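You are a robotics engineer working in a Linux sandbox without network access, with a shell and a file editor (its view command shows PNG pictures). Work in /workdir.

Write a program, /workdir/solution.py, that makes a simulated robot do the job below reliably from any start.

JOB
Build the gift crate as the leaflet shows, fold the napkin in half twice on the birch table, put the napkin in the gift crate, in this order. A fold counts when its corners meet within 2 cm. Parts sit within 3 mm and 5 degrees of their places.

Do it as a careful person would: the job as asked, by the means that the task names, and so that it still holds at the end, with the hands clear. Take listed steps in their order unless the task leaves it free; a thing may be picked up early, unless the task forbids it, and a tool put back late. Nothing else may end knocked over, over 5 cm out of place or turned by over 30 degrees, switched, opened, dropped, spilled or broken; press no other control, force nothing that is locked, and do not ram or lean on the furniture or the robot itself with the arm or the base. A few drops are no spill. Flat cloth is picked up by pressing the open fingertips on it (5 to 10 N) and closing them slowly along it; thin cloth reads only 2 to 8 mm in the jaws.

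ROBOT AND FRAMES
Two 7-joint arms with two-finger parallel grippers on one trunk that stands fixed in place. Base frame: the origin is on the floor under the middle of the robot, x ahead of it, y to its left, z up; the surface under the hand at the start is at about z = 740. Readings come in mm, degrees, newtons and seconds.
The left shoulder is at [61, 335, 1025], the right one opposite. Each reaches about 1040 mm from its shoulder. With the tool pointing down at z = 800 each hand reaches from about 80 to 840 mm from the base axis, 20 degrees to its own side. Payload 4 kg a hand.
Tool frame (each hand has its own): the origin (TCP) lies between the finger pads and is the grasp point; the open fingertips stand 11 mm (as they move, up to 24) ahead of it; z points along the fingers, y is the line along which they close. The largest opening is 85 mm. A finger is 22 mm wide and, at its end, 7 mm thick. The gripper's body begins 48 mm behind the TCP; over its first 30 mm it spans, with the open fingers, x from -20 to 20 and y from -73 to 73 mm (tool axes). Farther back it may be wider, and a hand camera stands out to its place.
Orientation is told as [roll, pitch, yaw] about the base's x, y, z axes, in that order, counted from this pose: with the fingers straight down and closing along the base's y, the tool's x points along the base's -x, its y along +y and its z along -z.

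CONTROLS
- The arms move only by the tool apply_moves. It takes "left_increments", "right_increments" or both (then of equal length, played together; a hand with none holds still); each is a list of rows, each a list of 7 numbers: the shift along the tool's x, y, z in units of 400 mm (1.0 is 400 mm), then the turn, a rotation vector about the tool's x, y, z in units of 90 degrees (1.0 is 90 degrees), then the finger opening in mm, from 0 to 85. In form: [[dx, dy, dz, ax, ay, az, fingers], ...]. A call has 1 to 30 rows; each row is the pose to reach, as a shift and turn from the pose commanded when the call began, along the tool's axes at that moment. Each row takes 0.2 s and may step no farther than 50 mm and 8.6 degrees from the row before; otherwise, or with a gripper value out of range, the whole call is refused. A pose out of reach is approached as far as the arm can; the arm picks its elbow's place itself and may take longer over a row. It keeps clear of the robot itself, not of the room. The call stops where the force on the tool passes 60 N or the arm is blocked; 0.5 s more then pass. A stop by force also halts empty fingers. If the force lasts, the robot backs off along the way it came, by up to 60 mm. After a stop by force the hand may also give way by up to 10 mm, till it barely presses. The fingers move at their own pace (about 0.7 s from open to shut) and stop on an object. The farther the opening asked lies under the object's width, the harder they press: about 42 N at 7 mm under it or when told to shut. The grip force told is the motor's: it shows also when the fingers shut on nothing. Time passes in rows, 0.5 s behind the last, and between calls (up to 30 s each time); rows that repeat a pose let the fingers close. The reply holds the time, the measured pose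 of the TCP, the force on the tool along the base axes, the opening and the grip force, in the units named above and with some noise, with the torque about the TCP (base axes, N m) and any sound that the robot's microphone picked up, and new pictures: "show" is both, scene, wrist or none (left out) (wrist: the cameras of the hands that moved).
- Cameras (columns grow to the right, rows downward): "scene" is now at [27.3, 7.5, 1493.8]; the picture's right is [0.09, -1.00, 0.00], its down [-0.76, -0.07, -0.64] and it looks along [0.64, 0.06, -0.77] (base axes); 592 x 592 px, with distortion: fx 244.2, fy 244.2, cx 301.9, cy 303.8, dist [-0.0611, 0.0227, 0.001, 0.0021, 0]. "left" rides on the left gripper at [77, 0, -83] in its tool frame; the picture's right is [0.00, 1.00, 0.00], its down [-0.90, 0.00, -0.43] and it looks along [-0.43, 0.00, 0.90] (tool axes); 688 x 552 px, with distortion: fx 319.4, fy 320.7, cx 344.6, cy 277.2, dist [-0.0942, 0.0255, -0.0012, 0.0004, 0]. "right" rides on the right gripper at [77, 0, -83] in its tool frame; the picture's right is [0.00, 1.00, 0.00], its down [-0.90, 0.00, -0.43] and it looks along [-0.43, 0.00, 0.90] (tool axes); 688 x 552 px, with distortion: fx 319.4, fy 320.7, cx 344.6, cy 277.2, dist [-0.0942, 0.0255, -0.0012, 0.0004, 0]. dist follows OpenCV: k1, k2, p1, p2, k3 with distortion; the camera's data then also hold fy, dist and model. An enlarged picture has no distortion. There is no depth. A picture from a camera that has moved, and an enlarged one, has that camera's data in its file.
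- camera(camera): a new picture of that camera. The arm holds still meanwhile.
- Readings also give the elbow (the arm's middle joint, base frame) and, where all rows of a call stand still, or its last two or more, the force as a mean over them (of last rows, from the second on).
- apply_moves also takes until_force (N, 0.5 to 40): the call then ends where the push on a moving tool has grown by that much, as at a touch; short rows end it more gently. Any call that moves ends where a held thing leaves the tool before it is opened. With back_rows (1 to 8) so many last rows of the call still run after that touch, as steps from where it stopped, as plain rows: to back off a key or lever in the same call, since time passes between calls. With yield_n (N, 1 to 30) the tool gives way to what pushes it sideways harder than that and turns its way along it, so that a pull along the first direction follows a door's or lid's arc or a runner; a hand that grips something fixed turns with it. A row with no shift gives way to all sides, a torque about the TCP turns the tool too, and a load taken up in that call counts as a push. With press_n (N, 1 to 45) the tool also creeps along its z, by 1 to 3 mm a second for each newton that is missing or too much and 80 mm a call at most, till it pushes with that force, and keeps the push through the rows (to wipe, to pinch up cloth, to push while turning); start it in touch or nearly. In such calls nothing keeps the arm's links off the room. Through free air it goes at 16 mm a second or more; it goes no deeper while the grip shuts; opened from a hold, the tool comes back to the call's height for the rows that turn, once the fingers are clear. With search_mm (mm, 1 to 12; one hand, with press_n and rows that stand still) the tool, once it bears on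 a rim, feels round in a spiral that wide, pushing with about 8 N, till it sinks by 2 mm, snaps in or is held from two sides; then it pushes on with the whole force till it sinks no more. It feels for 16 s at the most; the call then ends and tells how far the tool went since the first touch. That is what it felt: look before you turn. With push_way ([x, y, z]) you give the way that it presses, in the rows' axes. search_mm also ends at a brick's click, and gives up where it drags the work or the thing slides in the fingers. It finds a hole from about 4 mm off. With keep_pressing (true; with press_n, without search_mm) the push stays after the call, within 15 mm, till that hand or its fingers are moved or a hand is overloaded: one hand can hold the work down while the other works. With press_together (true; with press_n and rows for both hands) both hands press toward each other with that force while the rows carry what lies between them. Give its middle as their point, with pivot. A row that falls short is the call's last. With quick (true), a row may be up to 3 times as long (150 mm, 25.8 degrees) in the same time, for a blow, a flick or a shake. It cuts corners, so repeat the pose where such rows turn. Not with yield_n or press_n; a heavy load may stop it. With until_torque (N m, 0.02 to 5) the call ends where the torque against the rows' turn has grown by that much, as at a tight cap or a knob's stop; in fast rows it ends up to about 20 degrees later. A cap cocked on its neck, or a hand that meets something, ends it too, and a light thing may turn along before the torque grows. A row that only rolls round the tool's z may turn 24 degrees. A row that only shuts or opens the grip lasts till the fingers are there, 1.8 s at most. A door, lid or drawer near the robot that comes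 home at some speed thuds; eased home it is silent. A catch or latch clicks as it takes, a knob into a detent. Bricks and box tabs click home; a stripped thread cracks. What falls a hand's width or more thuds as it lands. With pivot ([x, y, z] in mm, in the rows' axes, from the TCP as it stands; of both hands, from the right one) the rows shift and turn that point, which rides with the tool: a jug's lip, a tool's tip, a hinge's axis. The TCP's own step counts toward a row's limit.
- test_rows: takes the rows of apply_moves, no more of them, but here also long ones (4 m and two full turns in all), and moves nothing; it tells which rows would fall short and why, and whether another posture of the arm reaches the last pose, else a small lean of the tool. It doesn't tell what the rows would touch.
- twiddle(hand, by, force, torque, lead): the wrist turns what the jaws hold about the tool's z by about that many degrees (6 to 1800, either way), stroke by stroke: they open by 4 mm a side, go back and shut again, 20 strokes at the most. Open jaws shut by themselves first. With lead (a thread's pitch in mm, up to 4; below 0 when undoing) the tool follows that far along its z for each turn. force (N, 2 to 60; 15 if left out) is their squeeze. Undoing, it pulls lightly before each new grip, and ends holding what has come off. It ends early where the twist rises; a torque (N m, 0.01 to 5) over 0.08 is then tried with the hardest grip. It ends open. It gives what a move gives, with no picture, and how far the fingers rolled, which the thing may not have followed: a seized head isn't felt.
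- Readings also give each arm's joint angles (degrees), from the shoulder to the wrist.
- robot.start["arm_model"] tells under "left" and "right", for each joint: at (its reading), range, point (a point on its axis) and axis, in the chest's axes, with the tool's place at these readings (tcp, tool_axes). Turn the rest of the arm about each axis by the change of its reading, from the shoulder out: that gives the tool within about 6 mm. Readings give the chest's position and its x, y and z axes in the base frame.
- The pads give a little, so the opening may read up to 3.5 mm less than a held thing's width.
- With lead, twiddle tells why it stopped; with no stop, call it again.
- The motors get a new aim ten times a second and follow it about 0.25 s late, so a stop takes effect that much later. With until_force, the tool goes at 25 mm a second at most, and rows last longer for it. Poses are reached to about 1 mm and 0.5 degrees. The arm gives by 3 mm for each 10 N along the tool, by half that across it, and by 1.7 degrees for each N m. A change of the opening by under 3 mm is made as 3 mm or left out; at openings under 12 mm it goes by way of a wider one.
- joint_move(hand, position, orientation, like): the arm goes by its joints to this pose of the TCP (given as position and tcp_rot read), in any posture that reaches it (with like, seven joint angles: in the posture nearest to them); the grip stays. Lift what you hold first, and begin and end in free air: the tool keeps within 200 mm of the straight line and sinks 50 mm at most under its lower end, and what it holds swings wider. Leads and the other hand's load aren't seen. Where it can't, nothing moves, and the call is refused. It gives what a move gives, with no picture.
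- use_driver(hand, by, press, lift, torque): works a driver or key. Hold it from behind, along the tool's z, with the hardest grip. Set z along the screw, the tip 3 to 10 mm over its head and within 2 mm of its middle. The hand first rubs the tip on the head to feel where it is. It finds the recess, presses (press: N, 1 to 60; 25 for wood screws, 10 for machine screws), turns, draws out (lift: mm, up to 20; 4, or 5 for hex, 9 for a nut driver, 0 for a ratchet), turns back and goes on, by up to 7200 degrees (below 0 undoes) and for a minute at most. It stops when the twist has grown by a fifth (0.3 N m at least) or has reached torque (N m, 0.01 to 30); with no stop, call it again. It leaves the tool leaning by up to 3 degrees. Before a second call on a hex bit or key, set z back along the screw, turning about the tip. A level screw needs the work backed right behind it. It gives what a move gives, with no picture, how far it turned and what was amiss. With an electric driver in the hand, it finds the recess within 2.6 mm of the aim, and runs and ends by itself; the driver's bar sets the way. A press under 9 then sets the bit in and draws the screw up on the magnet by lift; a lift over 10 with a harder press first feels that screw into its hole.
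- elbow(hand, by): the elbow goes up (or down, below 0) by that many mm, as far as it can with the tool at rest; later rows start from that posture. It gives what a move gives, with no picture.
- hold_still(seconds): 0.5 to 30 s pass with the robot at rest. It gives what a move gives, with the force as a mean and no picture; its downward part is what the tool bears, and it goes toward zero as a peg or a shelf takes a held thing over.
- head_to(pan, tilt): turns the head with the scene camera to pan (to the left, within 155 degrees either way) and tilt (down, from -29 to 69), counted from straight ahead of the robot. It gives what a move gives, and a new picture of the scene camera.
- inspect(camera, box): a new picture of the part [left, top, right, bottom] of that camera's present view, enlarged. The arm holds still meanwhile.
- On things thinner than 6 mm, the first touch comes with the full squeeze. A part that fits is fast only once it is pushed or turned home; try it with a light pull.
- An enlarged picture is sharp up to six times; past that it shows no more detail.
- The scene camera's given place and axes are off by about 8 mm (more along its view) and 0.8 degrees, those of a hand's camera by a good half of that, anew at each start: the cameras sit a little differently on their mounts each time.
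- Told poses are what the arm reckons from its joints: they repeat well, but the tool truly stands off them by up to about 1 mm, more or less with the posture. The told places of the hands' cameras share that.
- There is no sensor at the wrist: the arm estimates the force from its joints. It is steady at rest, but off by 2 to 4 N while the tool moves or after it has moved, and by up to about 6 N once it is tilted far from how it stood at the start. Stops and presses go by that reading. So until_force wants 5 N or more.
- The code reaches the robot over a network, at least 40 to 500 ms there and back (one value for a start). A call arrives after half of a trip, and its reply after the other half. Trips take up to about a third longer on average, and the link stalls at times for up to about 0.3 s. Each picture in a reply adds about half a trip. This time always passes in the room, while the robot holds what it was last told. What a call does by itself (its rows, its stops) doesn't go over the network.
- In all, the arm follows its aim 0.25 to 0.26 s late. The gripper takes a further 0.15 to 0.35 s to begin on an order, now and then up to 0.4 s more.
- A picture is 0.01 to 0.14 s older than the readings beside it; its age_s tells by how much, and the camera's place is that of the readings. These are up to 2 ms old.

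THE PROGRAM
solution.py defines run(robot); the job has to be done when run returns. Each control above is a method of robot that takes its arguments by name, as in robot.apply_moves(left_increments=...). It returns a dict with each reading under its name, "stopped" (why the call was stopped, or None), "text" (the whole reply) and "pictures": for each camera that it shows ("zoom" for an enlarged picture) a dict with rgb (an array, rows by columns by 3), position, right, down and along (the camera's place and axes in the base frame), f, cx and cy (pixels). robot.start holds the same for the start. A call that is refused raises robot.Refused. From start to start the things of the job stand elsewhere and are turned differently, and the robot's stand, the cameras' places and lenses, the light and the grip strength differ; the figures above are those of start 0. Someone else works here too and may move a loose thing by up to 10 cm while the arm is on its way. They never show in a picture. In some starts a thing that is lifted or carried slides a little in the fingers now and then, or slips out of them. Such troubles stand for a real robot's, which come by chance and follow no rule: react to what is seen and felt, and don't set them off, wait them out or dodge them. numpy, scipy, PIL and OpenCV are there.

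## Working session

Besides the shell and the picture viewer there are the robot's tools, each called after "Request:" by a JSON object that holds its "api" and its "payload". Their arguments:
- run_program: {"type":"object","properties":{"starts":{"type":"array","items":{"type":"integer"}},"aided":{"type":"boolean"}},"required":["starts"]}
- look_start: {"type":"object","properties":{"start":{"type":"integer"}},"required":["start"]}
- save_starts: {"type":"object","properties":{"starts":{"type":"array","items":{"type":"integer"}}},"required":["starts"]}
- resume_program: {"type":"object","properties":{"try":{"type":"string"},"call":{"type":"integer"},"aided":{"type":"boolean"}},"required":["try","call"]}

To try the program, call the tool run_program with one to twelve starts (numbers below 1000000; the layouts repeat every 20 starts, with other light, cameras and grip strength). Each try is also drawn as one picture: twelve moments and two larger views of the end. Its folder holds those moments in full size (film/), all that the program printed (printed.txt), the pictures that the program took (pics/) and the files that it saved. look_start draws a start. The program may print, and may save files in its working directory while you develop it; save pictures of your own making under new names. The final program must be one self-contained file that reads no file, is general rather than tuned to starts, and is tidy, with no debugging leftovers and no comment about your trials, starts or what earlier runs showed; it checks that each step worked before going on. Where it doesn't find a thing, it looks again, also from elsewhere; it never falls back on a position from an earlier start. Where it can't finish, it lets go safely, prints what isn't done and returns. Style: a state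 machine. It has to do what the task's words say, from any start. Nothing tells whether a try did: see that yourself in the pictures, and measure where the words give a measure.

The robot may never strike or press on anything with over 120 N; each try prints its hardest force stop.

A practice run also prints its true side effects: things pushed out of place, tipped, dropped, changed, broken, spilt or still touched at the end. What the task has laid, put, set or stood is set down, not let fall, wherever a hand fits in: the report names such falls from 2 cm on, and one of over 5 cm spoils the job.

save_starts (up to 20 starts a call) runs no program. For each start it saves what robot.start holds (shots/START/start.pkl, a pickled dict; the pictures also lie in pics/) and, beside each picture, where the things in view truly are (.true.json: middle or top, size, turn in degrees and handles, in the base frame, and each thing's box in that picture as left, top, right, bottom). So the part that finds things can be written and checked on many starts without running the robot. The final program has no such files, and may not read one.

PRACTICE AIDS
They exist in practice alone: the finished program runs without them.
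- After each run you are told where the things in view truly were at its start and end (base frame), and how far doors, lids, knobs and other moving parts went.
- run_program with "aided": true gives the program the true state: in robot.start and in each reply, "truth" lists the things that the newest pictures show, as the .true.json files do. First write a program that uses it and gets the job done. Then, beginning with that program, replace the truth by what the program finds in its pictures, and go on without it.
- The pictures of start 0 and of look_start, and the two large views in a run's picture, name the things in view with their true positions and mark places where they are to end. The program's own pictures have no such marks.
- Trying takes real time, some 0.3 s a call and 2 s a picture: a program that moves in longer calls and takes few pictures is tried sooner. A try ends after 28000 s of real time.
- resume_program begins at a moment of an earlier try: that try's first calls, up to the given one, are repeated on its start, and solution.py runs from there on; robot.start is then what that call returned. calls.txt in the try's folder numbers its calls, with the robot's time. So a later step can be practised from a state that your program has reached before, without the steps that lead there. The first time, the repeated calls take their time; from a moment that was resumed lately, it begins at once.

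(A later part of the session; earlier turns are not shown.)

```bash
cd /workdir; cat src/d_cloth.py; cat dev/lib51.py; cat dev/lib50.py; cat dev/util.py; cat dev/e52.py; cat dev/var dev/mk dev/rs
```

```text
# ---------------------------------------------------------------- seeing the napkin

FIELD, STRIPE = 32.5, 7.5       # the check has 8 by 8 yellow fields and white stripes; two stripes are hems
HALF_SIDE = 152.0               # of the napkin as it lies on the table
TRAY_SIZE, TRAY_HEIGHT = np.array([170.0, 200.0]), 16.0


def yellow(view, points):
    """How surely (0 to 1) the points show the napkin's yellow fields."""
    red, blue = view.tints(points)
    return ramp(blue, -0.38, -0.6) * ramp(red, 0.55, 0.45) * view.shows(points)


def table_edge(view, inside, outward, length):
    """How far outward from a point on the table its edge lies: the sharpest drop in brightness."""
    steps = np.arange(0, length, 1.0)
    points = inside + steps[:, None, None] * outward + np.arange(-70, 70, 4.0)[:, None] * np.cross(UP, outward)
    green = view.colours(points)[..., 1]
    drops = np.median((green[:-6] - green[6:]) * view.shows(points[6:]), 1)
    return float(steps[np.argmax(ndimage.gaussian_filter1d(drops, 1.5))] + 3)


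class Tray:
    def __init__(self, middle, yaw):
        self.middle, self.yaw = np.array(middle, float), float(yaw)

    def gap_to(self, points):
        """From the rim outward; below 0 inside."""
        beyond = abs((np.asarray(points) - self.middle) @ turn(UP, self.yaw))[..., :2] - TRAY_SIZE / 2
        return np.linalg.norm(np.maximum(beyond, 0), axis=-1) + np.minimum(beyond.max(-1), 0)


def find_tray(view, about, reach):
    """The tray, full or empty, by its rim against the wood, and the fit (up to 1)."""
    grid = Grid(about - reach - 150, about + reach + 150, about[2], 1.5)
    blue = view.tints(grid.points)[1]
    wood = ramp(blue, -0.06, -0.16) * ramp(blue, -0.62, -0.5) * view.shows(grid.points)
    other = (1 - wood) * view.shows(grid.points)
    shares = np.linspace(-0.8, 0.8, 14)[:, None]
    near = np.linalg.norm(grid.points - about, axis=-1) <= reach
    best = (-1.0, None)
    for yaw in np.arange(-45, 45, 1.5):
        outward = np.repeat([heading(yaw + side)[:2] for side in range(0, 360, 90)], len(shares), 0)
        rim = (outward @ turn(UP, yaw)[:2, :2] + np.tile(shares, (4, 1)) * (outward @ turn(UP, yaw - 90)[:2, :2]))
        rim = rim * TRAY_SIZE / 2 @ turn(UP, -yaw)[:2, :2]
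        fits = near * (slid_mean(other, (rim - 2.5 * outward) / grid.step)
                       + slid_mean(wood, (rim + 3.5 * outward) / grid.step) - 1)
        if fits.max() > best[0]:
            best = (float(fits.max()), Tray(grid.point(peak(fits)), yaw))
    return best[1], best[0]


class Cloth:
    """The napkin in a picture, taken to lie level. The outline runs round its yellow fields."""

    def __init__(self, view, grid, allowed):
        self.view, self.grid = view, grid
        self.yellow = yellow(view, grid.points) * allowed
        fields = ndimage.binary_opening(self.yellow > 0.5, iterations=2).astype(np.uint8)
        disc = cv2.getStructuringElement(cv2.MORPH_ELLIPSE, (int(24 / grid.step) | 1,) * 2)
        joined = cv2.morphologyEx(fields, cv2.MORPH_CLOSE, disc, borderValue=0)
        contours = cv2.findContours(joined, cv2.RETR_EXTERNAL, cv2.CHAIN_APPROX_NONE)[0]
        contour = max(contours, key=cv2.contourArea, default=np.zeros((1, 1, 2), np.int32))
        self.mask = cv2.fillPoly(np.zeros_like(fields), [contour], 1) > 0
        self.depth = (ndimage.distance_transform_edt(self.mask) - ndimage.distance_transform_edt(~self.mask)) * grid.step
        self.area = self.mask.sum() * grid.step ** 2
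        self.middle = grid.points[self.mask].mean(0)
        self.yaw = self.weave()
        self.ahead, self.aside = heading(self.yaw), heading(self.yaw + 90)
        _, _, boxes, middles = cv2.connectedComponentsWithStats(fields * self.mask, connectivity=4)
        sizes = boxes[:, cv2.CC_STAT_AREA] * (grid.step / FIELD) ** 2
        self.fields = self.lattice(grid.point(middles[(sizes > 0.5) & (sizes < 1.3), ::-1]))
        self.count = int(np.isfinite(self.fields[..., 0]).sum())

    def weave(self):
        """The yaw, within 45 degrees of 0, along which the stripes run."""
        along_x, along_y = np.gradient(ndimage.gaussian_filter(self.yellow, 2 / self.grid.step))
        slopes = (along_x + 1j * along_y)[self.mask]
        return float(np.degrees(np.angle((slopes ** 4 / (abs(slopes) ** 2 + 1e-9)).sum())) / 4)

    def lattice(self, middles):
        """The fields' middles in rows (away from the robot) and columns (to its left); NaN where none fits in."""
        best = {}
        for first in np.argsort(np.linalg.norm(middles - self.middle, axis=1))[:6]:
            found, queue = {(0, 0): first}, [(0, 0)]
            for row, column in queue:
                for more_rows, more_columns in ((1, 0), (-1, 0), (0, 1), (0, -1)):
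                    cell = (row + more_rows, column + more_columns)
                    expected = middles[found[row, column]] + 38 * (more_rows * self.ahead + more_columns * self.aside)
                    gaps = np.linalg.norm(middles - expected, axis=1)
                    if cell not in found and gaps.min() < 11 and gaps.argmin() not in found.values():
                        found[cell] = gaps.argmin()
                        queue.append(cell)
            best = max(best, found, key=len)
        fields = np.full((41, 41, 3), np.nan)
        for (row, column), k in best.items():
            fields[row + 20, column + 20] = middles[k]
        seen = np.isfinite(fields[..., 0])
        return fields[seen.sum(1) >= 3][:, seen.sum(0) >= 2]

    def farthest(self, yaw, inset, least_x=0.0):
        """Of the points that lie so far inside the outline, the farthest in a direction."""
        points = self.grid.points[self.depth >= min(inset, self.depth.max())]
        points = points[points[:, 0] >= min(least_x, points[:, 0].max())]
        return points[np.argmax(points @ heading(yaw))]

    def profile(self, image, point, way, steps, half_width):
        """An image's values along a strip, row by row."""
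        aside = np.linspace(-half_width, half_width, 9)[:, None, None] * np.cross(UP, way)
        return self.grid.read(image.astype(np.float32), point + aside + steps[:, None] * way)

    def border(self, point, outward, half_width=14.0):
        """Where the outline lies, seen from a point in the given direction."""
        steps = np.arange(-60, 340, 0.5)
        inside = self.profile(self.mask, point, outward, steps, half_width) > 0.5
        return point + outward * np.percentile(np.where(inside, steps, steps[0]).max(1), 65)

    def size(self, way):
        return dist(self.border(self.middle, way, 40), self.border(self.middle, -way, 40))

    def stripe(self, point, across, reach=19.0):
        """The middle of the white stripe that lies nearest to a point, across the given direction."""
        steps = np.arange(-reach - 6, reach + 6, 0.5)
        white = 1 - np.median(self.profile(self.yellow, point, across, steps, 11), 0)
        rough = steps[np.argmax(ndimage.gaussian_filter1d(white, 5) * (abs(steps) <= reach))]
        return point + across * np.average(steps, weights=white * (abs(steps - rough) < 7) + 1e-9)

    def to_hem(self, way):
        """Of a direction and its opposite, the one in which the napkin ends with a white stripe."""
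        def whiteness(outward):
            starts = self.middle + np.linspace(-0.3, 0.3, 9)[:, None] * np.cross(UP, way) * self.size(np.cross(UP, way))
            edges = np.array([self.border(start, outward, 5) for start in starts])
            return np.median(self.view.tints(edges + outward * 5)[1] - self.view.tints(edges + outward * 14)[1])

        dbg('hem', way, whiteness(way), whiteness(-way))
        return max((way, -way), key=whiteness)

    def still_shows_in(self, view):
        """Whether the napkin lies where it did, as far as another picture shows."""
        points, depth = self.grid.points[::3, ::3], self.depth[::3, ::3]
        brightness, blue = view.colours(points)[..., 0], view.tints(points)[1]
        clear = view.shows(points) & (unit(view.position - points)[..., 2] > 0.6) & (depth > -50)
        clear &= brightness > 0.45 * np.percentile(np.append(brightness[clear], 0), 90)
        wood = np.percentile(np.append(blue[clear & (depth < -14)], -0.2), 70)
        bare = ndimage.binary_opening(clear & (blue > wood - 0.07), np.ones((6, 6))) & (depth > 10)
        stray = ndimage.binary_opening(clear & (yellow(view, points) > 0.5), np.ones((3, 3))) & (depth < -14)
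        dbg('still', bare.sum(), stray.sum())
        return bare.sum() + stray.sum() < 25
def resumed(body):
    def run(robot):
        w,f=restore(robot); f.fold_lane=max(w.crate.pegs()[:,1].max()+205,230)
        try: body(w,f,robot)
        except (Interrupted,Trouble) as e:
            dbg('int',e); [dbg('int',st(h)) for h in f.hands]
            for h in f.hands: dbg('int',[l for l in h.reply['text'].split('\n') if 'row' in l])
    return run
def plough(f,edge_points,outward,turns,leans,inset=30,margin=10,roll=3,press=7,stages=(0.6,0.3)):
    """still finger's face inset from the edge points; the other comes from outside"""
    opening=inset+margin; yaw=yaw_of(edge_points[0]-edge_points[1]); poses=[]
    base=nearest_turn(yaw_of(outward)+90,yaw,180)
    for hand,p,own,lean in zip(f.hands,edge_points,turns,leans):
        mid=p-outward*(inset-opening/2)
        pos,axes=f.on_table(hand,mid,base+own,lean,opening)
        axes=turn(np.cross(UP,outward),roll)@axes
        poses.append((at_height(mid,f.work.table_z)-axes[:,2]*fingertip_reach(opening),axes))
    if gap_between(*poses)<-12: raise Trouble('hands too close %.0f'%gap_between(*poses))
    f.hover(poses,opening); f.touch_down(poses,14)
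    widths=[*np.linspace(opening,12,int(np.clip((opening-12)/3.2,8,20))+1)[1:],12,12,12]
    rows={h.side+'_increments':[] for h in f.hands}
    for hand,width in itertools.product(f.hands,widths+[0.0]*5):
        hand.opening=width
        rows[hand.side+'_increments'].append(hand.row((hand.position-outward*(opening-max(width,5))/2-hand.axes[:,2]*(fingertip_reach(width)-fingertip_reach(opening)),hand.axes)))
    reply=f.work.robot.apply_moves(**rows,press_n=press)
    for h in f.hands: h.note(reply)
    dbg('plough',[h.width for h in f.hands],[h.tip.round(1) for h in f.hands],tc(f.work.robot))
    f.carry=Carry(*f.hands)
def tilt(carry,angle):
    carry.own_axes=[turn([1,0,0],angle)@a for a in carry.own_axes]
def pat(f,hand,points,yaw=90,force=8):
    for p in points:
        pose=hand.within_reach(at_height(p,f.work.table_z),tool_axes(yaw))
        if dist(hand.tip[:2],p[:2])>60 or hand.opening: f.travel(hand,raised(pose,40),0)
        else: hand.go(raised(pose,30))
        hand.go(raised(pose,12)); hand.feel(*raised(pose,-8),force); hand.go(raised(pose,30))
def transfer(f,robot,inset=30):
    C=corners(robot); cloth=f.survey(at_height(C.mean(0)+[75,-70,0],740),200,5); ahead,aside=cloth.ahead,cloth.aside
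    x=C[:,0]; F=np.array([(x.min()+x.max())/2,np.median(C[:,1])-16,743])
    P=cloth.border(cloth.border(cloth.middle-ahead*55,-aside)+aside*15,-ahead,8)-ahead*4
    dbg('ends',F,P)
    plough(f,[F,P],-ahead,(180,-180),(14,-5),inset=inset); c=f.carry; crate=f.work.crate
    c.go((c.middle+ahead*10+UP*30,),(c.middle+ahead*80+UP*120,),(c.middle+ahead*100+UP*185,)); spy(robot,c.middle-UP*60,50)
    yaw=nearest_turn(crate.yaw,0,90)
    def stop(a,h): return crate.middle+heading(yaw)*a+UP*h, yaw*0.7+90
    c.go((at_height(c.middle,crate.middle[2]+200),),stop(60,200),step=18)
    c.go(stop(72,140)); spy(robot,c.middle-UP*60,50)
    c.go(stop(55,112),stop(10,75),stop(-35,35),stop(-50,7)); dbg('down',tc(robot))
    f.let_go(); dbg('IN',tc(robot),crate.middle,yaw)
    f.travel(f.right,(f.over_table(400,crate.middle[1]-330,320),tool_axes(-90)),60); f.look_at(crate.middle,0,160)
def zfold(f,robot,inset=30,peak=130,short=4):
    cloth=f.survey(f.from_edge(190,f.fold_lane,0),260,3); ahead,aside=cloth.ahead,cloth.aside
    C=corners(robot)
    far_r=cloth.border(cloth.border(cloth.middle-aside*125,ahead)-ahead*14,-aside,8)
    near_r=np.array([max(C[1,0],C[2,0])+12,(C[1,1]+C[2,1])/2,743]); dx=near_r[0]-(C[1,0]+C[2,0])/2
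    plough(f,[far_r,near_r],-aside,(180,0),(4,6),inset=inset); c=f.carry
    x=c.middle[0]; H=f.fold_lane-150
    def at(y,h): return (f.over_table(x,y,h),)
    y0=c.middle[1]
    c.go(at(y0+10,30),at(y0+80,140),at(y0+160,260),at(y0+160,310),step=18); c.go((at(H,310)[0],0),step=18)
    c.go(at(H,298),at(H+30,275),at(H+110,205),at(H+250,110)); spy(robot,c.middle-[0,100,100],60)
    C=corners(robot); E=(C[0]+C[3])/2; dbg('laid',tc(robot))
    c.go(at(E[1]+157,peak)); f.left.look(); f.right.look(); C=corners(robot); E=(C[0]+C[3])/2
    x=E[0]+dx+c.span/2
    c.go(at(E[1]+131,peak-8),at(E[1]+78,75)); f.left.look(); f.right.look()
    c.go(at(E[1]+44,35),at(E[1]+inset-short,8)); dbg('over',tc(robot))
    f.let_go(); dbg('left',tc(robot))
    f.survey(c.middle+[0,50,0],200,5); mark(robot,'quarter')
def transfer2(f,robot,inset=30):
    C=corners(robot); cloth=f.survey(at_height(C.mean(0)+[75,70,0],740),200,5); ahead,aside=cloth.ahead,cloth.aside
    x=C[:,0]; F=np.array([(x.min()+x.max())/2,np.median(C[:,1])+15,743])
    P=cloth.border(cloth.border(cloth.middle-ahead*55,aside)-aside*13,-ahead,8)-ahead*4
    dbg('ends',F,P)
    plough(f,[P,F],-ahead,(180,-180),(12,-5),inset=inset); c=f.carry; crate=f.work.crate
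    c.go((c.middle+ahead*10+UP*30,),(c.middle+ahead*80+UP*120,),(c.middle+ahead*100+UP*200,))
    yaw=nearest_turn(crate.yaw,0,90)
    def stop(a,h): return crate.middle+heading(yaw)*a+UP*h, yaw*0.7+90
    c.go((at_height(c.middle,crate.middle[2]+200),),stop(60,200),step=18)
    c.go(stop(72,140),stop(55,112),stop(10,75),stop(-35,35),stop(-50,7)); dbg('down',tc(robot))
    f.let_go(); dbg('IN',tc(robot),crate.middle,yaw)
    f.travel(f.right,(f.over_table(400,crate.middle[1]-330,320),tool_axes(-90)),60); f.look_at(crate.middle,0,160)
def hang2(f,robot,out=9,opening=50,press=7,leans=(4,-2),lane=290,inset=11,stretch=2):
    cloth = f.survey(f.from_edge(190, f.fold_lane, 0), 260, 3); ahead, aside = cloth.ahead, cloth.aside
    rough = cloth.border(np.nanmean(cloth.fields[:, 3:5].mean(1), 0), ahead)
    shift = cloth.to_hem(aside) * STRIPE / 2
    at_crease, at_hem = (cloth.stripe(rough - ahead * back, aside) + shift for back in (18, HALF_SIDE - 30))
    at_crease = cloth.border(at_crease, ahead) - ahead * inset
    upper = cloth.stripe(at_hem - ahead * 19 + aside * 15, ahead, 10) - aside * 15 - ahead * STRIPE / 2
    dbg('half','crease',at_crease+ahead*inset,'upper',upper,'strip',round((upper-cloth.border(at_hem,-ahead))@ahead,1))
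    mark(robot,'half')
    if not f.pinch(cloth,[at_crease,upper-ahead*out],Pinch(opening,press,(180,-180),leans)): raise Trouble('missed')
    c=f.carry
    c.go((c.middle + UP * 20, c.yaw, c.span + stretch), (c.middle + UP * 185,))
    c.go((at_height(c.middle,925),45),(f.from_edge(-15,lane,185),90),step=18); spy(robot,c.middle-UP*60,55)
    c.go(*((f.from_edge(a,lane,h),) for a,h in ((-15,60),(25,25),(120,14),(200,6))))
< truncated lines 246-308 >
... cloth=f.survey(f.from_edge(190,f.fold_lane,0),260,3); ahead,aside=cloth.ahead,cloth.aside; mark(robot,'half')
    C=corners(robot); dbg('HALF',tl(),(C[0]-C[3])[:2],(C[1]-C[2])[:2])
    def far_end(s): return cloth.border(cloth.border(cloth.middle+aside*s*125,ahead)-ahead*14,aside*s,8)
    R=(C[1]+C[2])/2; Lf=(C[0]+C[3])/2; dx=max(C[1,0],C[2,0])+near-R[0]
    near_r=at_height(R+ahead*dx,743); near_l=at_height(Lf+ahead*dx,743); far_r,far_l=far_end(-1),far_end(1)+aside*6
    plough(f,[near_r,far_r],-aside,(0,0),leans,inset=inset); c=f.carry
    yaw1=nearest_turn(yaw_of(near_l-far_l),c.yaw); a=c.middle.copy(); b=near_l-heading(yaw1)*c.span/2-aside*(inset-4-over); peak+=30-inset
    own=c.own_axes[0]; poses=[]
    for s,h,t in ((0.04,30,0),(0.25,90,0),(0.5,peak,0.3),(0.6,peak-8,0.6),(0.8,75,1),(0.93,max(35,height+10),1),(1,height,1)):
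        c.own_axes[0]=turn([1,0,0],tau*t)@own
        c.stop=np.array([*at_height(a+(b-a)*s,740+h),c.yaw+(yaw1-c.yaw)*s,c.span]); poses.append(c.poses(c.stop))
    go_together(f.hands,poses,12); dbg('over',[h.width for h in f.hands],f.left.axes[:,2],f.left.tip.round(),tc(robot))
    if look: spy(robot,f.left.tip,50); f.left.look()
    for h in f.hands: h.opening=opening
    command_all({h:[h.pose]*3 for h in f.hands}); dbg('opened',tc(robot))
    if look: f.left.look()
    go_together(f.hands,[[h.within_reach(h.tip+aside*d[0]+UP*d[1],h.axes) for h,d in zip(f.hands,(away,(20,25)))]],10); dbg('away',tc(robot))
    f.withdraw(); dbg('QUARTER',tc(robot))
def patF(f,robot,inward,offsets,yaw=180,force=8,z=0):
    """pats near the corner; inward=(vector across the curl, vector along it)"""
    L=f.left
    for k,(a,b) in enumerate(offsets):
        C=corners(robot); top=C[np.argsort(C[:,2])[-2:]]
        p=top.mean(0); p=p+inward[0]*(a+min((top-p)@inward[0]))+inward[1]*b
        pose=L.within_reach(at_height(p,f.work.table_z+z),tool_axes(yaw))
        if k==0: f.travel(L,raised(pose,45),0)
        else: L.go(raised(pose,35))
        L.go(raised(pose,22)); L.feel(*raised(pose,-8),force); L.go(raised(pose,35),step=15); dbg('pat',a,b,tc(robot))
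def transfer5(f,robot,flip,fin=16,height=8,inset=30,leans=(8,-10),roll=4):
    C=corners(robot); cloth=f.survey(at_height(C.mean(0)+[75,-70,0],740),200,5); ahead,aside=cloth.ahead,cloth.aside; mark(robot,'quarter')
    x=C[:,0]; F=np.array([x.max()-4,np.median(C[:,1])-fin,743])
    P=cloth.border(cloth.border(cloth.middle-ahead*55,-aside)+aside*15,-ahead,8)-ahead*3
    plough(f,[F,P],-ahead,(180,-180),leans,inset=inset,margin=13,roll=roll); c=f.carry; m=c.middle.copy(); m[1]=min(m[1],300)
    def at(a,h): return (at_height(m+ahead*a,740+h),)
    c.go((c.middle+ahead*10+UP*30,),at(80,120),at(100,185))
    if flip:
        c.go(at(-45,185),at(-45,135),at(-28,108),at(15,72),at(60,35),at(80,height)); dbg('down',tc(robot))
        for h in f.hands: h.opening=36
        command_all({h:[h.pose]*3 for h in f.hands})
        go_together(f.hands,[[h.within_reach(h.tip+ahead*22+UP*15,h.axes) for h in f.hands]],10); f.withdraw()
    else:
        c.go(at(110,140),at(93,112),at(48,75),at(3,35),at(-12,height)); dbg('down',tc(robot)); f.let_go()
    dbg('IN',tc(robot)); f.park_right(); f.look_at(at_height(corners(robot).mean(0),745),90,90)
    return (-ahead if flip else ahead),-aside
def fold2c(f,robot,inset=30,near=12,height=20,over=3,tau=0,leans=(-11,7),roll=None):
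    cloth=f.survey(f.from_edge(190,f.fold_lane,0),260,3); ahead,aside=cloth.ahead,cloth.aside; mark(robot,'half')
    C=corners(robot); dbg('HALF',tl(),(C[0]-C[3])[:2],(C[1]-C[2])[:2])
    def far_end(s): return cloth.border(cloth.border(cloth.middle+aside*s*125,ahead)-ahead*14,aside*s,8)
    R=(C[1]+C[2])/2; Lf=(C[0]+C[3])/2; dx=max(C[1,0],C[2,0])+near-R[0]
    near_r=at_height(R+ahead*dx,743); near_l=at_height(Lf+ahead*dx,743); far_r,far_l=far_end(-1),far_end(1)+aside*6
    plough(f,[near_r,far_r],-aside,(0,0),leans,inset=inset,roll=roll or 120/(inset+10)); c=f.carry
    yaw1=nearest_turn(yaw_of(near_l-far_l),c.yaw); a=c.middle.copy(); b=near_l-heading(yaw1)*c.span/2-aside*(inset-4-over); g=(160-inset)/130
    own=c.own_axes[0]; poses=[]
    for s,h,t in ((0.04,30,0),(0.25,90,0),(0.5,130,0.3),(0.6,122,0.6),(0.8,75,1),(0.93,35,1),(1,0,1)):
        c.own_axes[0]=turn([1,0,0],tau*t)@own
        c.stop=np.array([*at_height(a+(b-a)*s,740+max(h*g,height)),c.yaw+(yaw1-c.yaw)*s,c.span]); poses.append(c.poses(c.stop))
    go_together(f.hands,poses,12); dbg('over',[h.width for h in f.hands],tc(robot))
    for h in f.hands: h.opening=36
    command_all({h:[h.pose]*3 for h in f.hands})
    go_together(f.hands,[[h.within_reach(h.tip+aside*d+UP*u,h.axes) for h in f.hands] for d,u in ((inset-10,3),(inset+5,20))],10)
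    f.withdraw(); dbg('QUARTER',tc(robot))
def transfer6(f,robot,inset=36,ends=(14,14),roll=5,press=7,lift=72):
    cloth=f.survey(f.carry.middle*[1,0,1]+[0,f.fold_lane+75,0],200,5); ahead,aside=cloth.ahead,cloth.aside; mark(robot,'quarter')
    inside=cloth.middle-aside*50
    pts=[cloth.border(cloth.border(inside,way)-way*e,-aside,10) for way,e in zip((ahead,-ahead),ends)]
    plough(f,pts,-aside,(180,0),(5,7),inset=inset,roll=roll,press=press); c=f.carry; crate=f.work.crate
    yaw=nearest_turn(crate.yaw,0,90)
    def stop(a,h): return crate.middle+heading(yaw+90)*a+UP*h, yaw
    c.go((c.middle-aside*12+UP*15,),stop(150,lift),stop(80,lift),stop(-20,lift-15),stop(-50,30),stop(inset-86,8)); dbg('down',tc(robot))
    f.let_go(); dbg('IN',tc(robot),crate.middle,yaw)
    f.travel(f.right,(f.over_table(400,crate.middle[1]-330,320),tool_axes(-90)),60); f.look_at(crate.middle,0,130)
def plough2(f,points,outwards,yaws,insets=(30,30),margin=10,rolls=(3,3),press=7,leans=(0,0)):
    poses=[]; opening=max(insets)+margin
    for hand,p,out,yaw,inset,roll,lean in zip(f.hands,points,outwards,yaws,insets,rolls,leans):
        mid=p-out*(inset-opening/2)
        pos,axes=f.on_table(hand,mid,nearest_turn(yaw_of(out)+90,yaw,180),lean,opening)
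        axes=turn(np.cross(UP,out),roll)@axes
        poses.append((at_height(mid,f.work.table_z)-axes[:,2]*fingertip_reach(opening),axes))
    f.hover(poses,opening); f.touch_down(poses,14)
    widths=[*np.linspace(opening,12,int(np.clip((opening-12)/3.2,8,20))+1)[1:],12,12,12]
    rows={h.side+'_increments':[] for h in f.hands}
    for (hand,out),width in itertools.product(zip(f.hands,outwards),widths+[0.0]*5):
        hand.opening=width
        rows[hand.side+'_increments'].append(hand.row((hand.position-out*(opening-max(width,5))/2-hand.axes[:,2]*(fingertip_reach(width)-fingertip_reach(opening)),hand.axes)))
    reply=f.work.robot.apply_moves(**rows,press_n=press)
    for h in f.hands: h.note(reply)
    dbg('plough',[h.width for h in f.hands],[h.tip.round(1) for h in f.hands],tc(f.work.robot),round(gap_between(*[h.pose for h in f.hands])),reply['stopped'])
    f.carry=Carry(*f.hands)
def hang3(f,robot,insets=(20,30),lane=300,stretch=2):
    cloth = f.survey(f.from_edge(190, f.fold_lane, 0), 260, 3); ahead, aside = cloth.ahead, cloth.aside
    rough = cloth.border(np.nanmean(cloth.fields[:, 3:5].mean(1), 0), ahead)
    shift = cloth.to_hem(aside) * STRIPE / 2
    at_crease, at_hem = (cloth.stripe(rough - ahead * back, aside) + shift for back in (18, HALF_SIDE - 30))
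    at_crease = cloth.border(at_crease, ahead)
    upper = cloth.stripe(at_hem - ahead * 19 + aside * 15, ahead, 10) - aside * 15 - ahead * STRIPE / 2
    mark(robot,'half'); dbg('HALF',tc(robot),at_crease.round(),upper.round())
    plough2(f,[at_crease,upper+ahead*1.5],[ahead,-ahead],(90,-90),insets,leans=(-8,0))
    c=f.carry
    c.go((c.middle + UP * 20, c.yaw, c.span + stretch), (c.middle + UP * 185,))
    c.go((at_height(c.middle,925),45),(f.from_edge(-15,lane,185),90),step=18); spy(robot,c.middle-UP*60,55)
    c.go(*((f.from_edge(a,lane,h),) for a,h in ((-15,60),(25,25),(120,14),(200,6)))); dbg('down',tc(robot))
    f.let_go(); dbg('QUARTER',tc(robot))
def transfer7(f,robot,spine,insets=(24,30),at=12,lift=72):
    """spine: -90 right side, 0 far side"""
    C=corners(robot).mean(0)
    cloth=f.survey(at_height(C+([75,-70,0] if spine else [70,75,0]),740),200,5); mark(robot,'quarter')
    out=heading(cloth.yaw+spine); along=heading(cloth.yaw+spine+90)
    inside=cloth.middle+out*50
    pts=[cloth.border(cloth.border(cloth.middle+way*55,out,10)-out*at,way,8)+way*e for way,e in zip((along,-along),(0,4))]
    plough2(f,pts,[along,-along],(90,-90) if spine else (180,0),insets,rolls=(4,4),leans=(-8,0) if spine else (0,0)); c=f.carry; crate=f.work.crate
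    yaw=nearest_turn(crate.yaw,0,90)
    def stop(a,h): return crate.middle+heading(yaw+90)*a+UP*h, yaw
    if spine: c.go((c.middle+out*12+UP*15,),stop(150,lift))
    else: c.go((c.middle+UP*15+out*5,),(c.middle+UP*170-out*60,)); c.go(stop(200,170),stop(190,130),stop(150,lift),step=18)
    c.go(stop(80,lift),stop(-20,lift-15),stop(-50,30),stop(-68,8)); dbg('down',tc(robot))
    f.let_go(); dbg('IN',tc(robot),crate.middle,yaw)
    f.travel(f.right,(f.over_table(400,crate.middle[1]-330,320),tool_axes(-90)),60); f.look_at(crate.middle,0,130)
def calibrate_on_pegs(views, crate, built=0):
    """A camera's mount error, from pictures of a crate whose pose is about known, and the pegs' fit in the poorest."""
    values = np.zeros(10)
    for reach in (14, 4, 2):
        seen = [fit_crate([view], crate, built, reach, range(4)) for view in views]
        pixels = [view.project(found.pegs() + UP * PEG_HEIGHT) for view, (found, _) in zip(views, seen)]

        def errors(values):
            tips = Crate(crate.middle + values[6:9], crate.yaw + values[9]).pegs() + UP * PEG_HEIGHT
            for view in views:
                view.set_mount(values[:6])
            missed = [view.project(tips) - found for view, found in zip(views, pixels)]
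            return np.concatenate([np.ravel(missed), values / [10, 10, 10, 1, 1, 1, 4, 4, 3, 1]])

        values = optimize.least_squares(errors, values, loss="cauchy", f_scale=reach / 2).x
        dbg('pegs', values, np.std(errors(values)[:-10]))
    return values[:6], min(fits.mean() for _, fits in seen)


def thing(r,name):
    for t in r.get('truth',[]):
        if t['name']==name and 'centre' in t: return t
def nap(r):
    t=thing(r,'napkin')
    return None if t is None else (np.array(t['own_corners']).astype(int).tolist(),t['top_z'],t['lies_open'])
def dbg(*a):
    with open('log.txt','a') as f: print(*a,file=f)
def st(h): return f"t={h.reply['time_s']} {h.side} p={h.position} rot={h.reply[h.side+'_tcp_rot']} F={h.reply[h.side+'_ft_force']} w={h.width} q={np.round(h.joints).astype(int).tolist()} stop={h.stopped and h.stopped[:90]}"
np.set_printoptions(precision=2,suppress=True,linewidth=200)
def tc(robot):
    if 'truth' not in robot.start: return ''
    _seen(robot.camera(camera='scene')); return tl()
LAST={}
def _seen(r):
    LAST['r']=r; return r
def tl():
    t=thing(LAST['r'],'napkin')
    if t is None: return 'unseen'
    C=np.array(t['own_corners']); return f"T{C.round().astype(int).tolist()} d03={dist(C[0],C[3]):.0f} d12={dist(C[1],C[2]):.0f} all={max(dist(a,b) for a in C for b in C):.0f}"
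def drive(work,state):
    try:
        while state:
            work.visits[state.__name__] += 1
            if work.visits[state.__name__] > 8: raise Trouble(f"{state.__name__} keeps failing")
            try:
                dbg('-', state.__name__); state = state()
            except Interrupted as why:
                dbg('INTERRUPTED', why); state = state.__self__.recover
    except Trouble as trouble:
        dbg('TROUBLE',trouble)
def restore(robot,built=0):
    w=Work(robot); w.built=built
    c=thing(robot.camera(camera='scene'),'gift crate')
    S=min(SAVED,key=lambda s:dist(s['crate'][0][:2],c['centre'][:2])) if c else SAVED[0]
    w.crate=Crate(*S['crate']); w.stand=Stand(*S['stand']); f=Folder(w)
    if S['mount']:
        w.left.mount=np.array(S['mount']); w.left.cast=np.array(S['cast']); f.near_edge,f.left_edge,f.lane=S['edges']; f.tray=Tray(*S['tray'])
        w.right.mount=np.array(S['mountR']); w.right.cast=np.array(S['castR']); dbg('mount',w.right.mount,w.right.cast)
        dbg('mount L',w.left.mount); dbg('cast',w.left.cast); dbg('edges',*S['edges']); dbg('tray',f.tray.middle,f.tray.yaw)
    return w,f
def spy(robot,P,half=90):
    v=View(robot.camera(camera='scene')['pictures']['scene'])
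    u,w=v.project(np.array(P,float)); u=np.clip(u,half,592-half); w=np.clip(w,half,592-half)
    robot.inspect(camera='scene',box=[int(u-half),int(w-half),int(u+half),int(w+half)])
def shake(carry,v,n=2,hold=2):
    rows=[]
    for k in range(n):
        for sg in (1,-1): rows+=[carry.poses(carry.stop+np.r_[np.array(v)*sg,0,0,0])]*hold
    rows+=[carry.poses(carry.stop)]*4
    s=command_all(dict(zip(carry.hands,zip(*rows))),quick=True); dbg('shake',v,hold,s,[h.width for h in carry.hands],tc(carry.hands[0].robot))
def corners(robot): return np.array(thing(robot.camera(camera='scene'),'napkin')['own_corners'],float)
def unpinch(f,hands,opening,press=5):
    rows=[[0.0]*6+[float(x)] for x in (0,0,*np.arange(12,opening+1,3),opening,opening)]
    r=f.work.robot.apply_moves(**{h.side+'_increments':rows for h in hands},**({'press_n':press} if press else {}))
    for h in hands: h.note(r); h.opening=opening
def mark(robot,name): dbg('MARK',name,robot.hold_still(seconds=0.5)['time_s'])
@scratch
def run(w,f,robot):
    k=[0,1,2,3,6,7,9,10,11,12,14,16].index(w.layout)
    dbg('VAR',w.layout,k)
    to_half(w,f)
    if k%2:
        hang3(f,robot,insets=[(20,30),(30,30)][k//6]); transfer7(f,robot,0)
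    else:
        fold2c(f,robot,near=[12,22,30][k//4]); transfer7(f,robot,-90,at=[12,20][k//2%2])
# usage: var eN "python assignments" ; builds solution from libs + dev/eN.py
cd /workdir; (cat dev/layouts.py dev/lib38.py $(ls dev/lib5*.py 2>/dev/null) dev/$1.py; echo "$2") > dev/evar.py; bash dev/mk evar
# usage: mk eN [run to restore from]
cd /workdir; cat src/*.py dev/util.py dev/$1.py > solution.py
if [ -n "$2" ]; then python3 - $2 >> solution.py <<'F'
import sys
exec(open('dev/off.py').read())
out={}
for r in sys.argv[1].split(','):
    s=run_start(r); c=tcrate(s); k=tstand(s); L=open(f'runs/{r}/log.txt').read()
    e=re.search(r'edges (.*)',L); t=re.search(r'tray \[(.*?)\] (\S+)',L)
    out[r]=dict(mountR=run_mount(r).tolist(),castR=[float(x) for x in re.findall(r'\[([^\]]*)\]',[l for l in L.split('\n') if l.startswith('mount [')][0])[-1].split()] if '\nmount [' in '\n'+L else [0.05,-0.1],crate=(c.middle.tolist(),c.yaw),stand=(k.corner.tolist(),yaw_of(k.axes[:,0])),mount=logvec(r,'mount L').tolist() if 'mount L' in L else None,cast=logvec(r,'cast').tolist() if e else None,
      edges=[float(x) for x in e.group(1).split()] if e else None,tray=([float(x) for x in t.group(1).split()],float(t.group(2))) if t else None)
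print('SAVED=',list(out.values()))
F
fi
python3 -c "import solution"
# usage: rs eN runs "assignments"
cd /workdir; (cat dev/layouts.py dev/lib38.py $(ls dev/lib5*.py) dev/$1.py; echo "$3") > dev/evar.py; bash dev/mk evar $2
```

```bash
cd /workdir; cat dev/lib38.py; cat dev/layouts.py | cut -c1-600; grep -n "def to_half" -A14 dev/lib51.py; cat dev/s2; cat dev/mark; cat dev/lastpics.py; ls runs/097_start160; cat runs/097_start160/printed.txt
```

```text
def layout(robot):
    c=thing(robot.start,'gift crate') or thing(robot.camera(camera='scene'),'gift crate')
    return min(LAYOUTS,key=lambda s:dist(LAYOUTS[s]['crate'][0][:2],c['centre'][:2]))
def quick(robot,fresh=True):
    w=Work(robot); w.built=0; L,R=w.left,w.right
    if fresh:
        L.rise(1060); L.go((np.array([400, 420, 1080.0]), tool_axes(40)))
        R.rise(1060); R.take_posture(np.array([450, -380, 1060.0]), -90)
    w.layout=layout(robot) if fresh else int(LAY); S=LAYOUTS[w.layout]; w.crate=Crate(*S['crate']); w.stand=Stand(*S['stand']); f=Folder(w)
    f.near_edge,f.left_edge=S['edges']; f.tray=Tray(*S['tray']); crate_end=w.crate.pegs()[:,1].max()+20; f.lane=max(crate_end+215,min(f.left_edge-285,335))
    if fresh: L.take_posture(f.over_table(430,300,320),90)
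    return w,f
def scratch(body,fresh=True):
    def run(robot):
        w,f=quick(robot,fresh)
        try: body(w,f,robot)
        except (Interrupted,Trouble) as e:
            dbg('int',e); [dbg('int',st(h),h.reply[h.side+'_elbow']) for h in f.hands]
            for h in f.hands: dbg('int',[l for l in h.reply['text'].split('\n') if 'row' in l])
            for h in f.hands: h.look()
    return run
def snatch2(f,at,turned,opening,height,to):
    left=f.left; robot=f.work.robot
    ahead, aside = heading(f.tray.yaw), heading(f.tray.yaw + 90)
    crest = f.tray.middle + ahead * at[0] + aside * at[1]
    axes = tool_axes(f.tray.yaw + turned)
    pose = left.within_reach(at_height(crest, f.work.table_z + height),axes)
    f.travel(left, raised(pose, 70), opening); left.go(pose, step=12); left.opening = 0.0
    left.note(robot.apply_moves(left_increments=[[0.0] * 6 + [float(w)] for w in (*range(opening-8,15,-8), 0, 0, 0)]))
    dbg('snatch',at,left.width,left.tip.round(),tc(robot))
    x=f.near_edge+to[0]; y=f.lane+to[1]
    f.pull(f.over_table(*crest[:2],45),f.over_table(*(crest-ahead*70)[:2],35),f.over_table(x,y,25),f.over_table(x,y,5))
    f.let_go(left,opening=40); dbg('pulled',x,y,tc(robot))
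LAYOUTS={0: {'crate': ([453.0, -53.0, 751.0], -12.0), 'stand': ([628.3491589986261, -201.34494218417478, 740.0], -1.0), 'tray': ([671.4, 377.2, 756], -10.5), 'edges': (258.0, 635.0)}, 1: {'crate': ([400.0, -20.0, 751.0], 17.0), 'stand': ([572.3491589986261, -172.34494218417478, 740.0], -1.0), 'tray': ([614.9, 460.7, 756], -10.9), 'edges': (208.0, 685.0)}, 2: {'crate': ([412.0, -24.0, 751.0], -12.0), 'stand': ([583.0, -155.0, 740.0], 0.0), 'tray': ([661.6, 435.0, 756], -7.6), 'edges': (208.0, 685.0)}, 3: {'crate': ([391.0, -134.0, 751.0], 6.0), 'stand': ([556.0, -258.0, 740.0], 0.0), 'tray': ([
123:def to_half(w,f,skew=(0,0)):
124-    real=f.pinch
125-    def pinch(cloth,points,kind,*a):
126-        if kind is ONE_LAYER: points=[p+cloth.ahead*s for p,s in zip(points,skew)]
127-        return real(cloth,points,kind,*a)
128-    f.pinch=pinch; done=[]
129-    f.pinch_half=lambda: done.append(1)
130-    f.get_to_know(); f.fold_lane=max(w.crate.pegs()[:,1].max()+225,230)
131-    drive(w,f.draw_out)
132-    if not done: raise Trouble('no half')
133-def fold2(f,robot,inset=30,near=12,height=8,over=0,peak=130):
134-    cloth=f.survey(f.from_edge(190,f.fold_lane,0),260,3); ahead,aside=cloth.ahead,cloth.aside; mark(robot,'half')
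135-    C=corners(robot); dbg('HALF',tl(),(C[0]-C[3])[:2],(C[1]-C[2])[:2])
136-    def far_end(s): return cloth.border(cloth.border(cloth.middle+aside*s*125,ahead)-ahead*14,aside*s,8)
137-    R=(C[1]+C[2])/2; Lf=(C[0]+C[3])/2; dx=max(C[1,0],C[2,0])+near-R[0]
bash /workdir/dev/sh $1 "$2" 190 | sed 's/^plough \(\[[^]]*\]\) \[[^]]*\]/pl \1/; s/ d03=[0-9]* d12=[0-9]*//; s/## runs\///' | grep -v "^$" | cut -c1-${3:-130}
cd /workdir; for d in runs/$(printf %03d $1)_*; do echo -n "$d: "; grep MARK $d/log.txt | while read a n t; do echo -n "$n=$(awk -v t=$t '$2+0<=t+0.051 {c=$1} END {print c}' $d/calls.txt) "; done; echo; done
# usage: lastpics.py run# "z-2 z-1 l-4 r-1 ..." cols width
exec(open('dev/off.py').read())
ims=[]; W=int(sys.argv[4]) if len(sys.argv)>4 else 480
for r in runs_of(*map(int,sys.argv[1].split(','))):
    if len(sys.argv)>5 and r.split('start')[1] not in sys.argv[5].split(): continue
    for k in sys.argv[2].split():
        P=pics(r,dict(z='zoom',l='left',r='right',s='scene')[k[0]])
        try: im=Image.open(P[int(k[1:])]).convert('RGB')
        except IndexError: ims.append(np.zeros((5,5,3))); continue
        im=np.array(im.resize((W,int(W*im.height/im.width)))); cv2.putText(im,r[4:]+' '+k,(4,14),0,0.5,(255,255,255)); ims.append(im)
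save('v/a.png',tile(ims,int(sys.argv[3])))
calls.txt
film
film.png
log.txt
pics
printed.txt
solution.py
```

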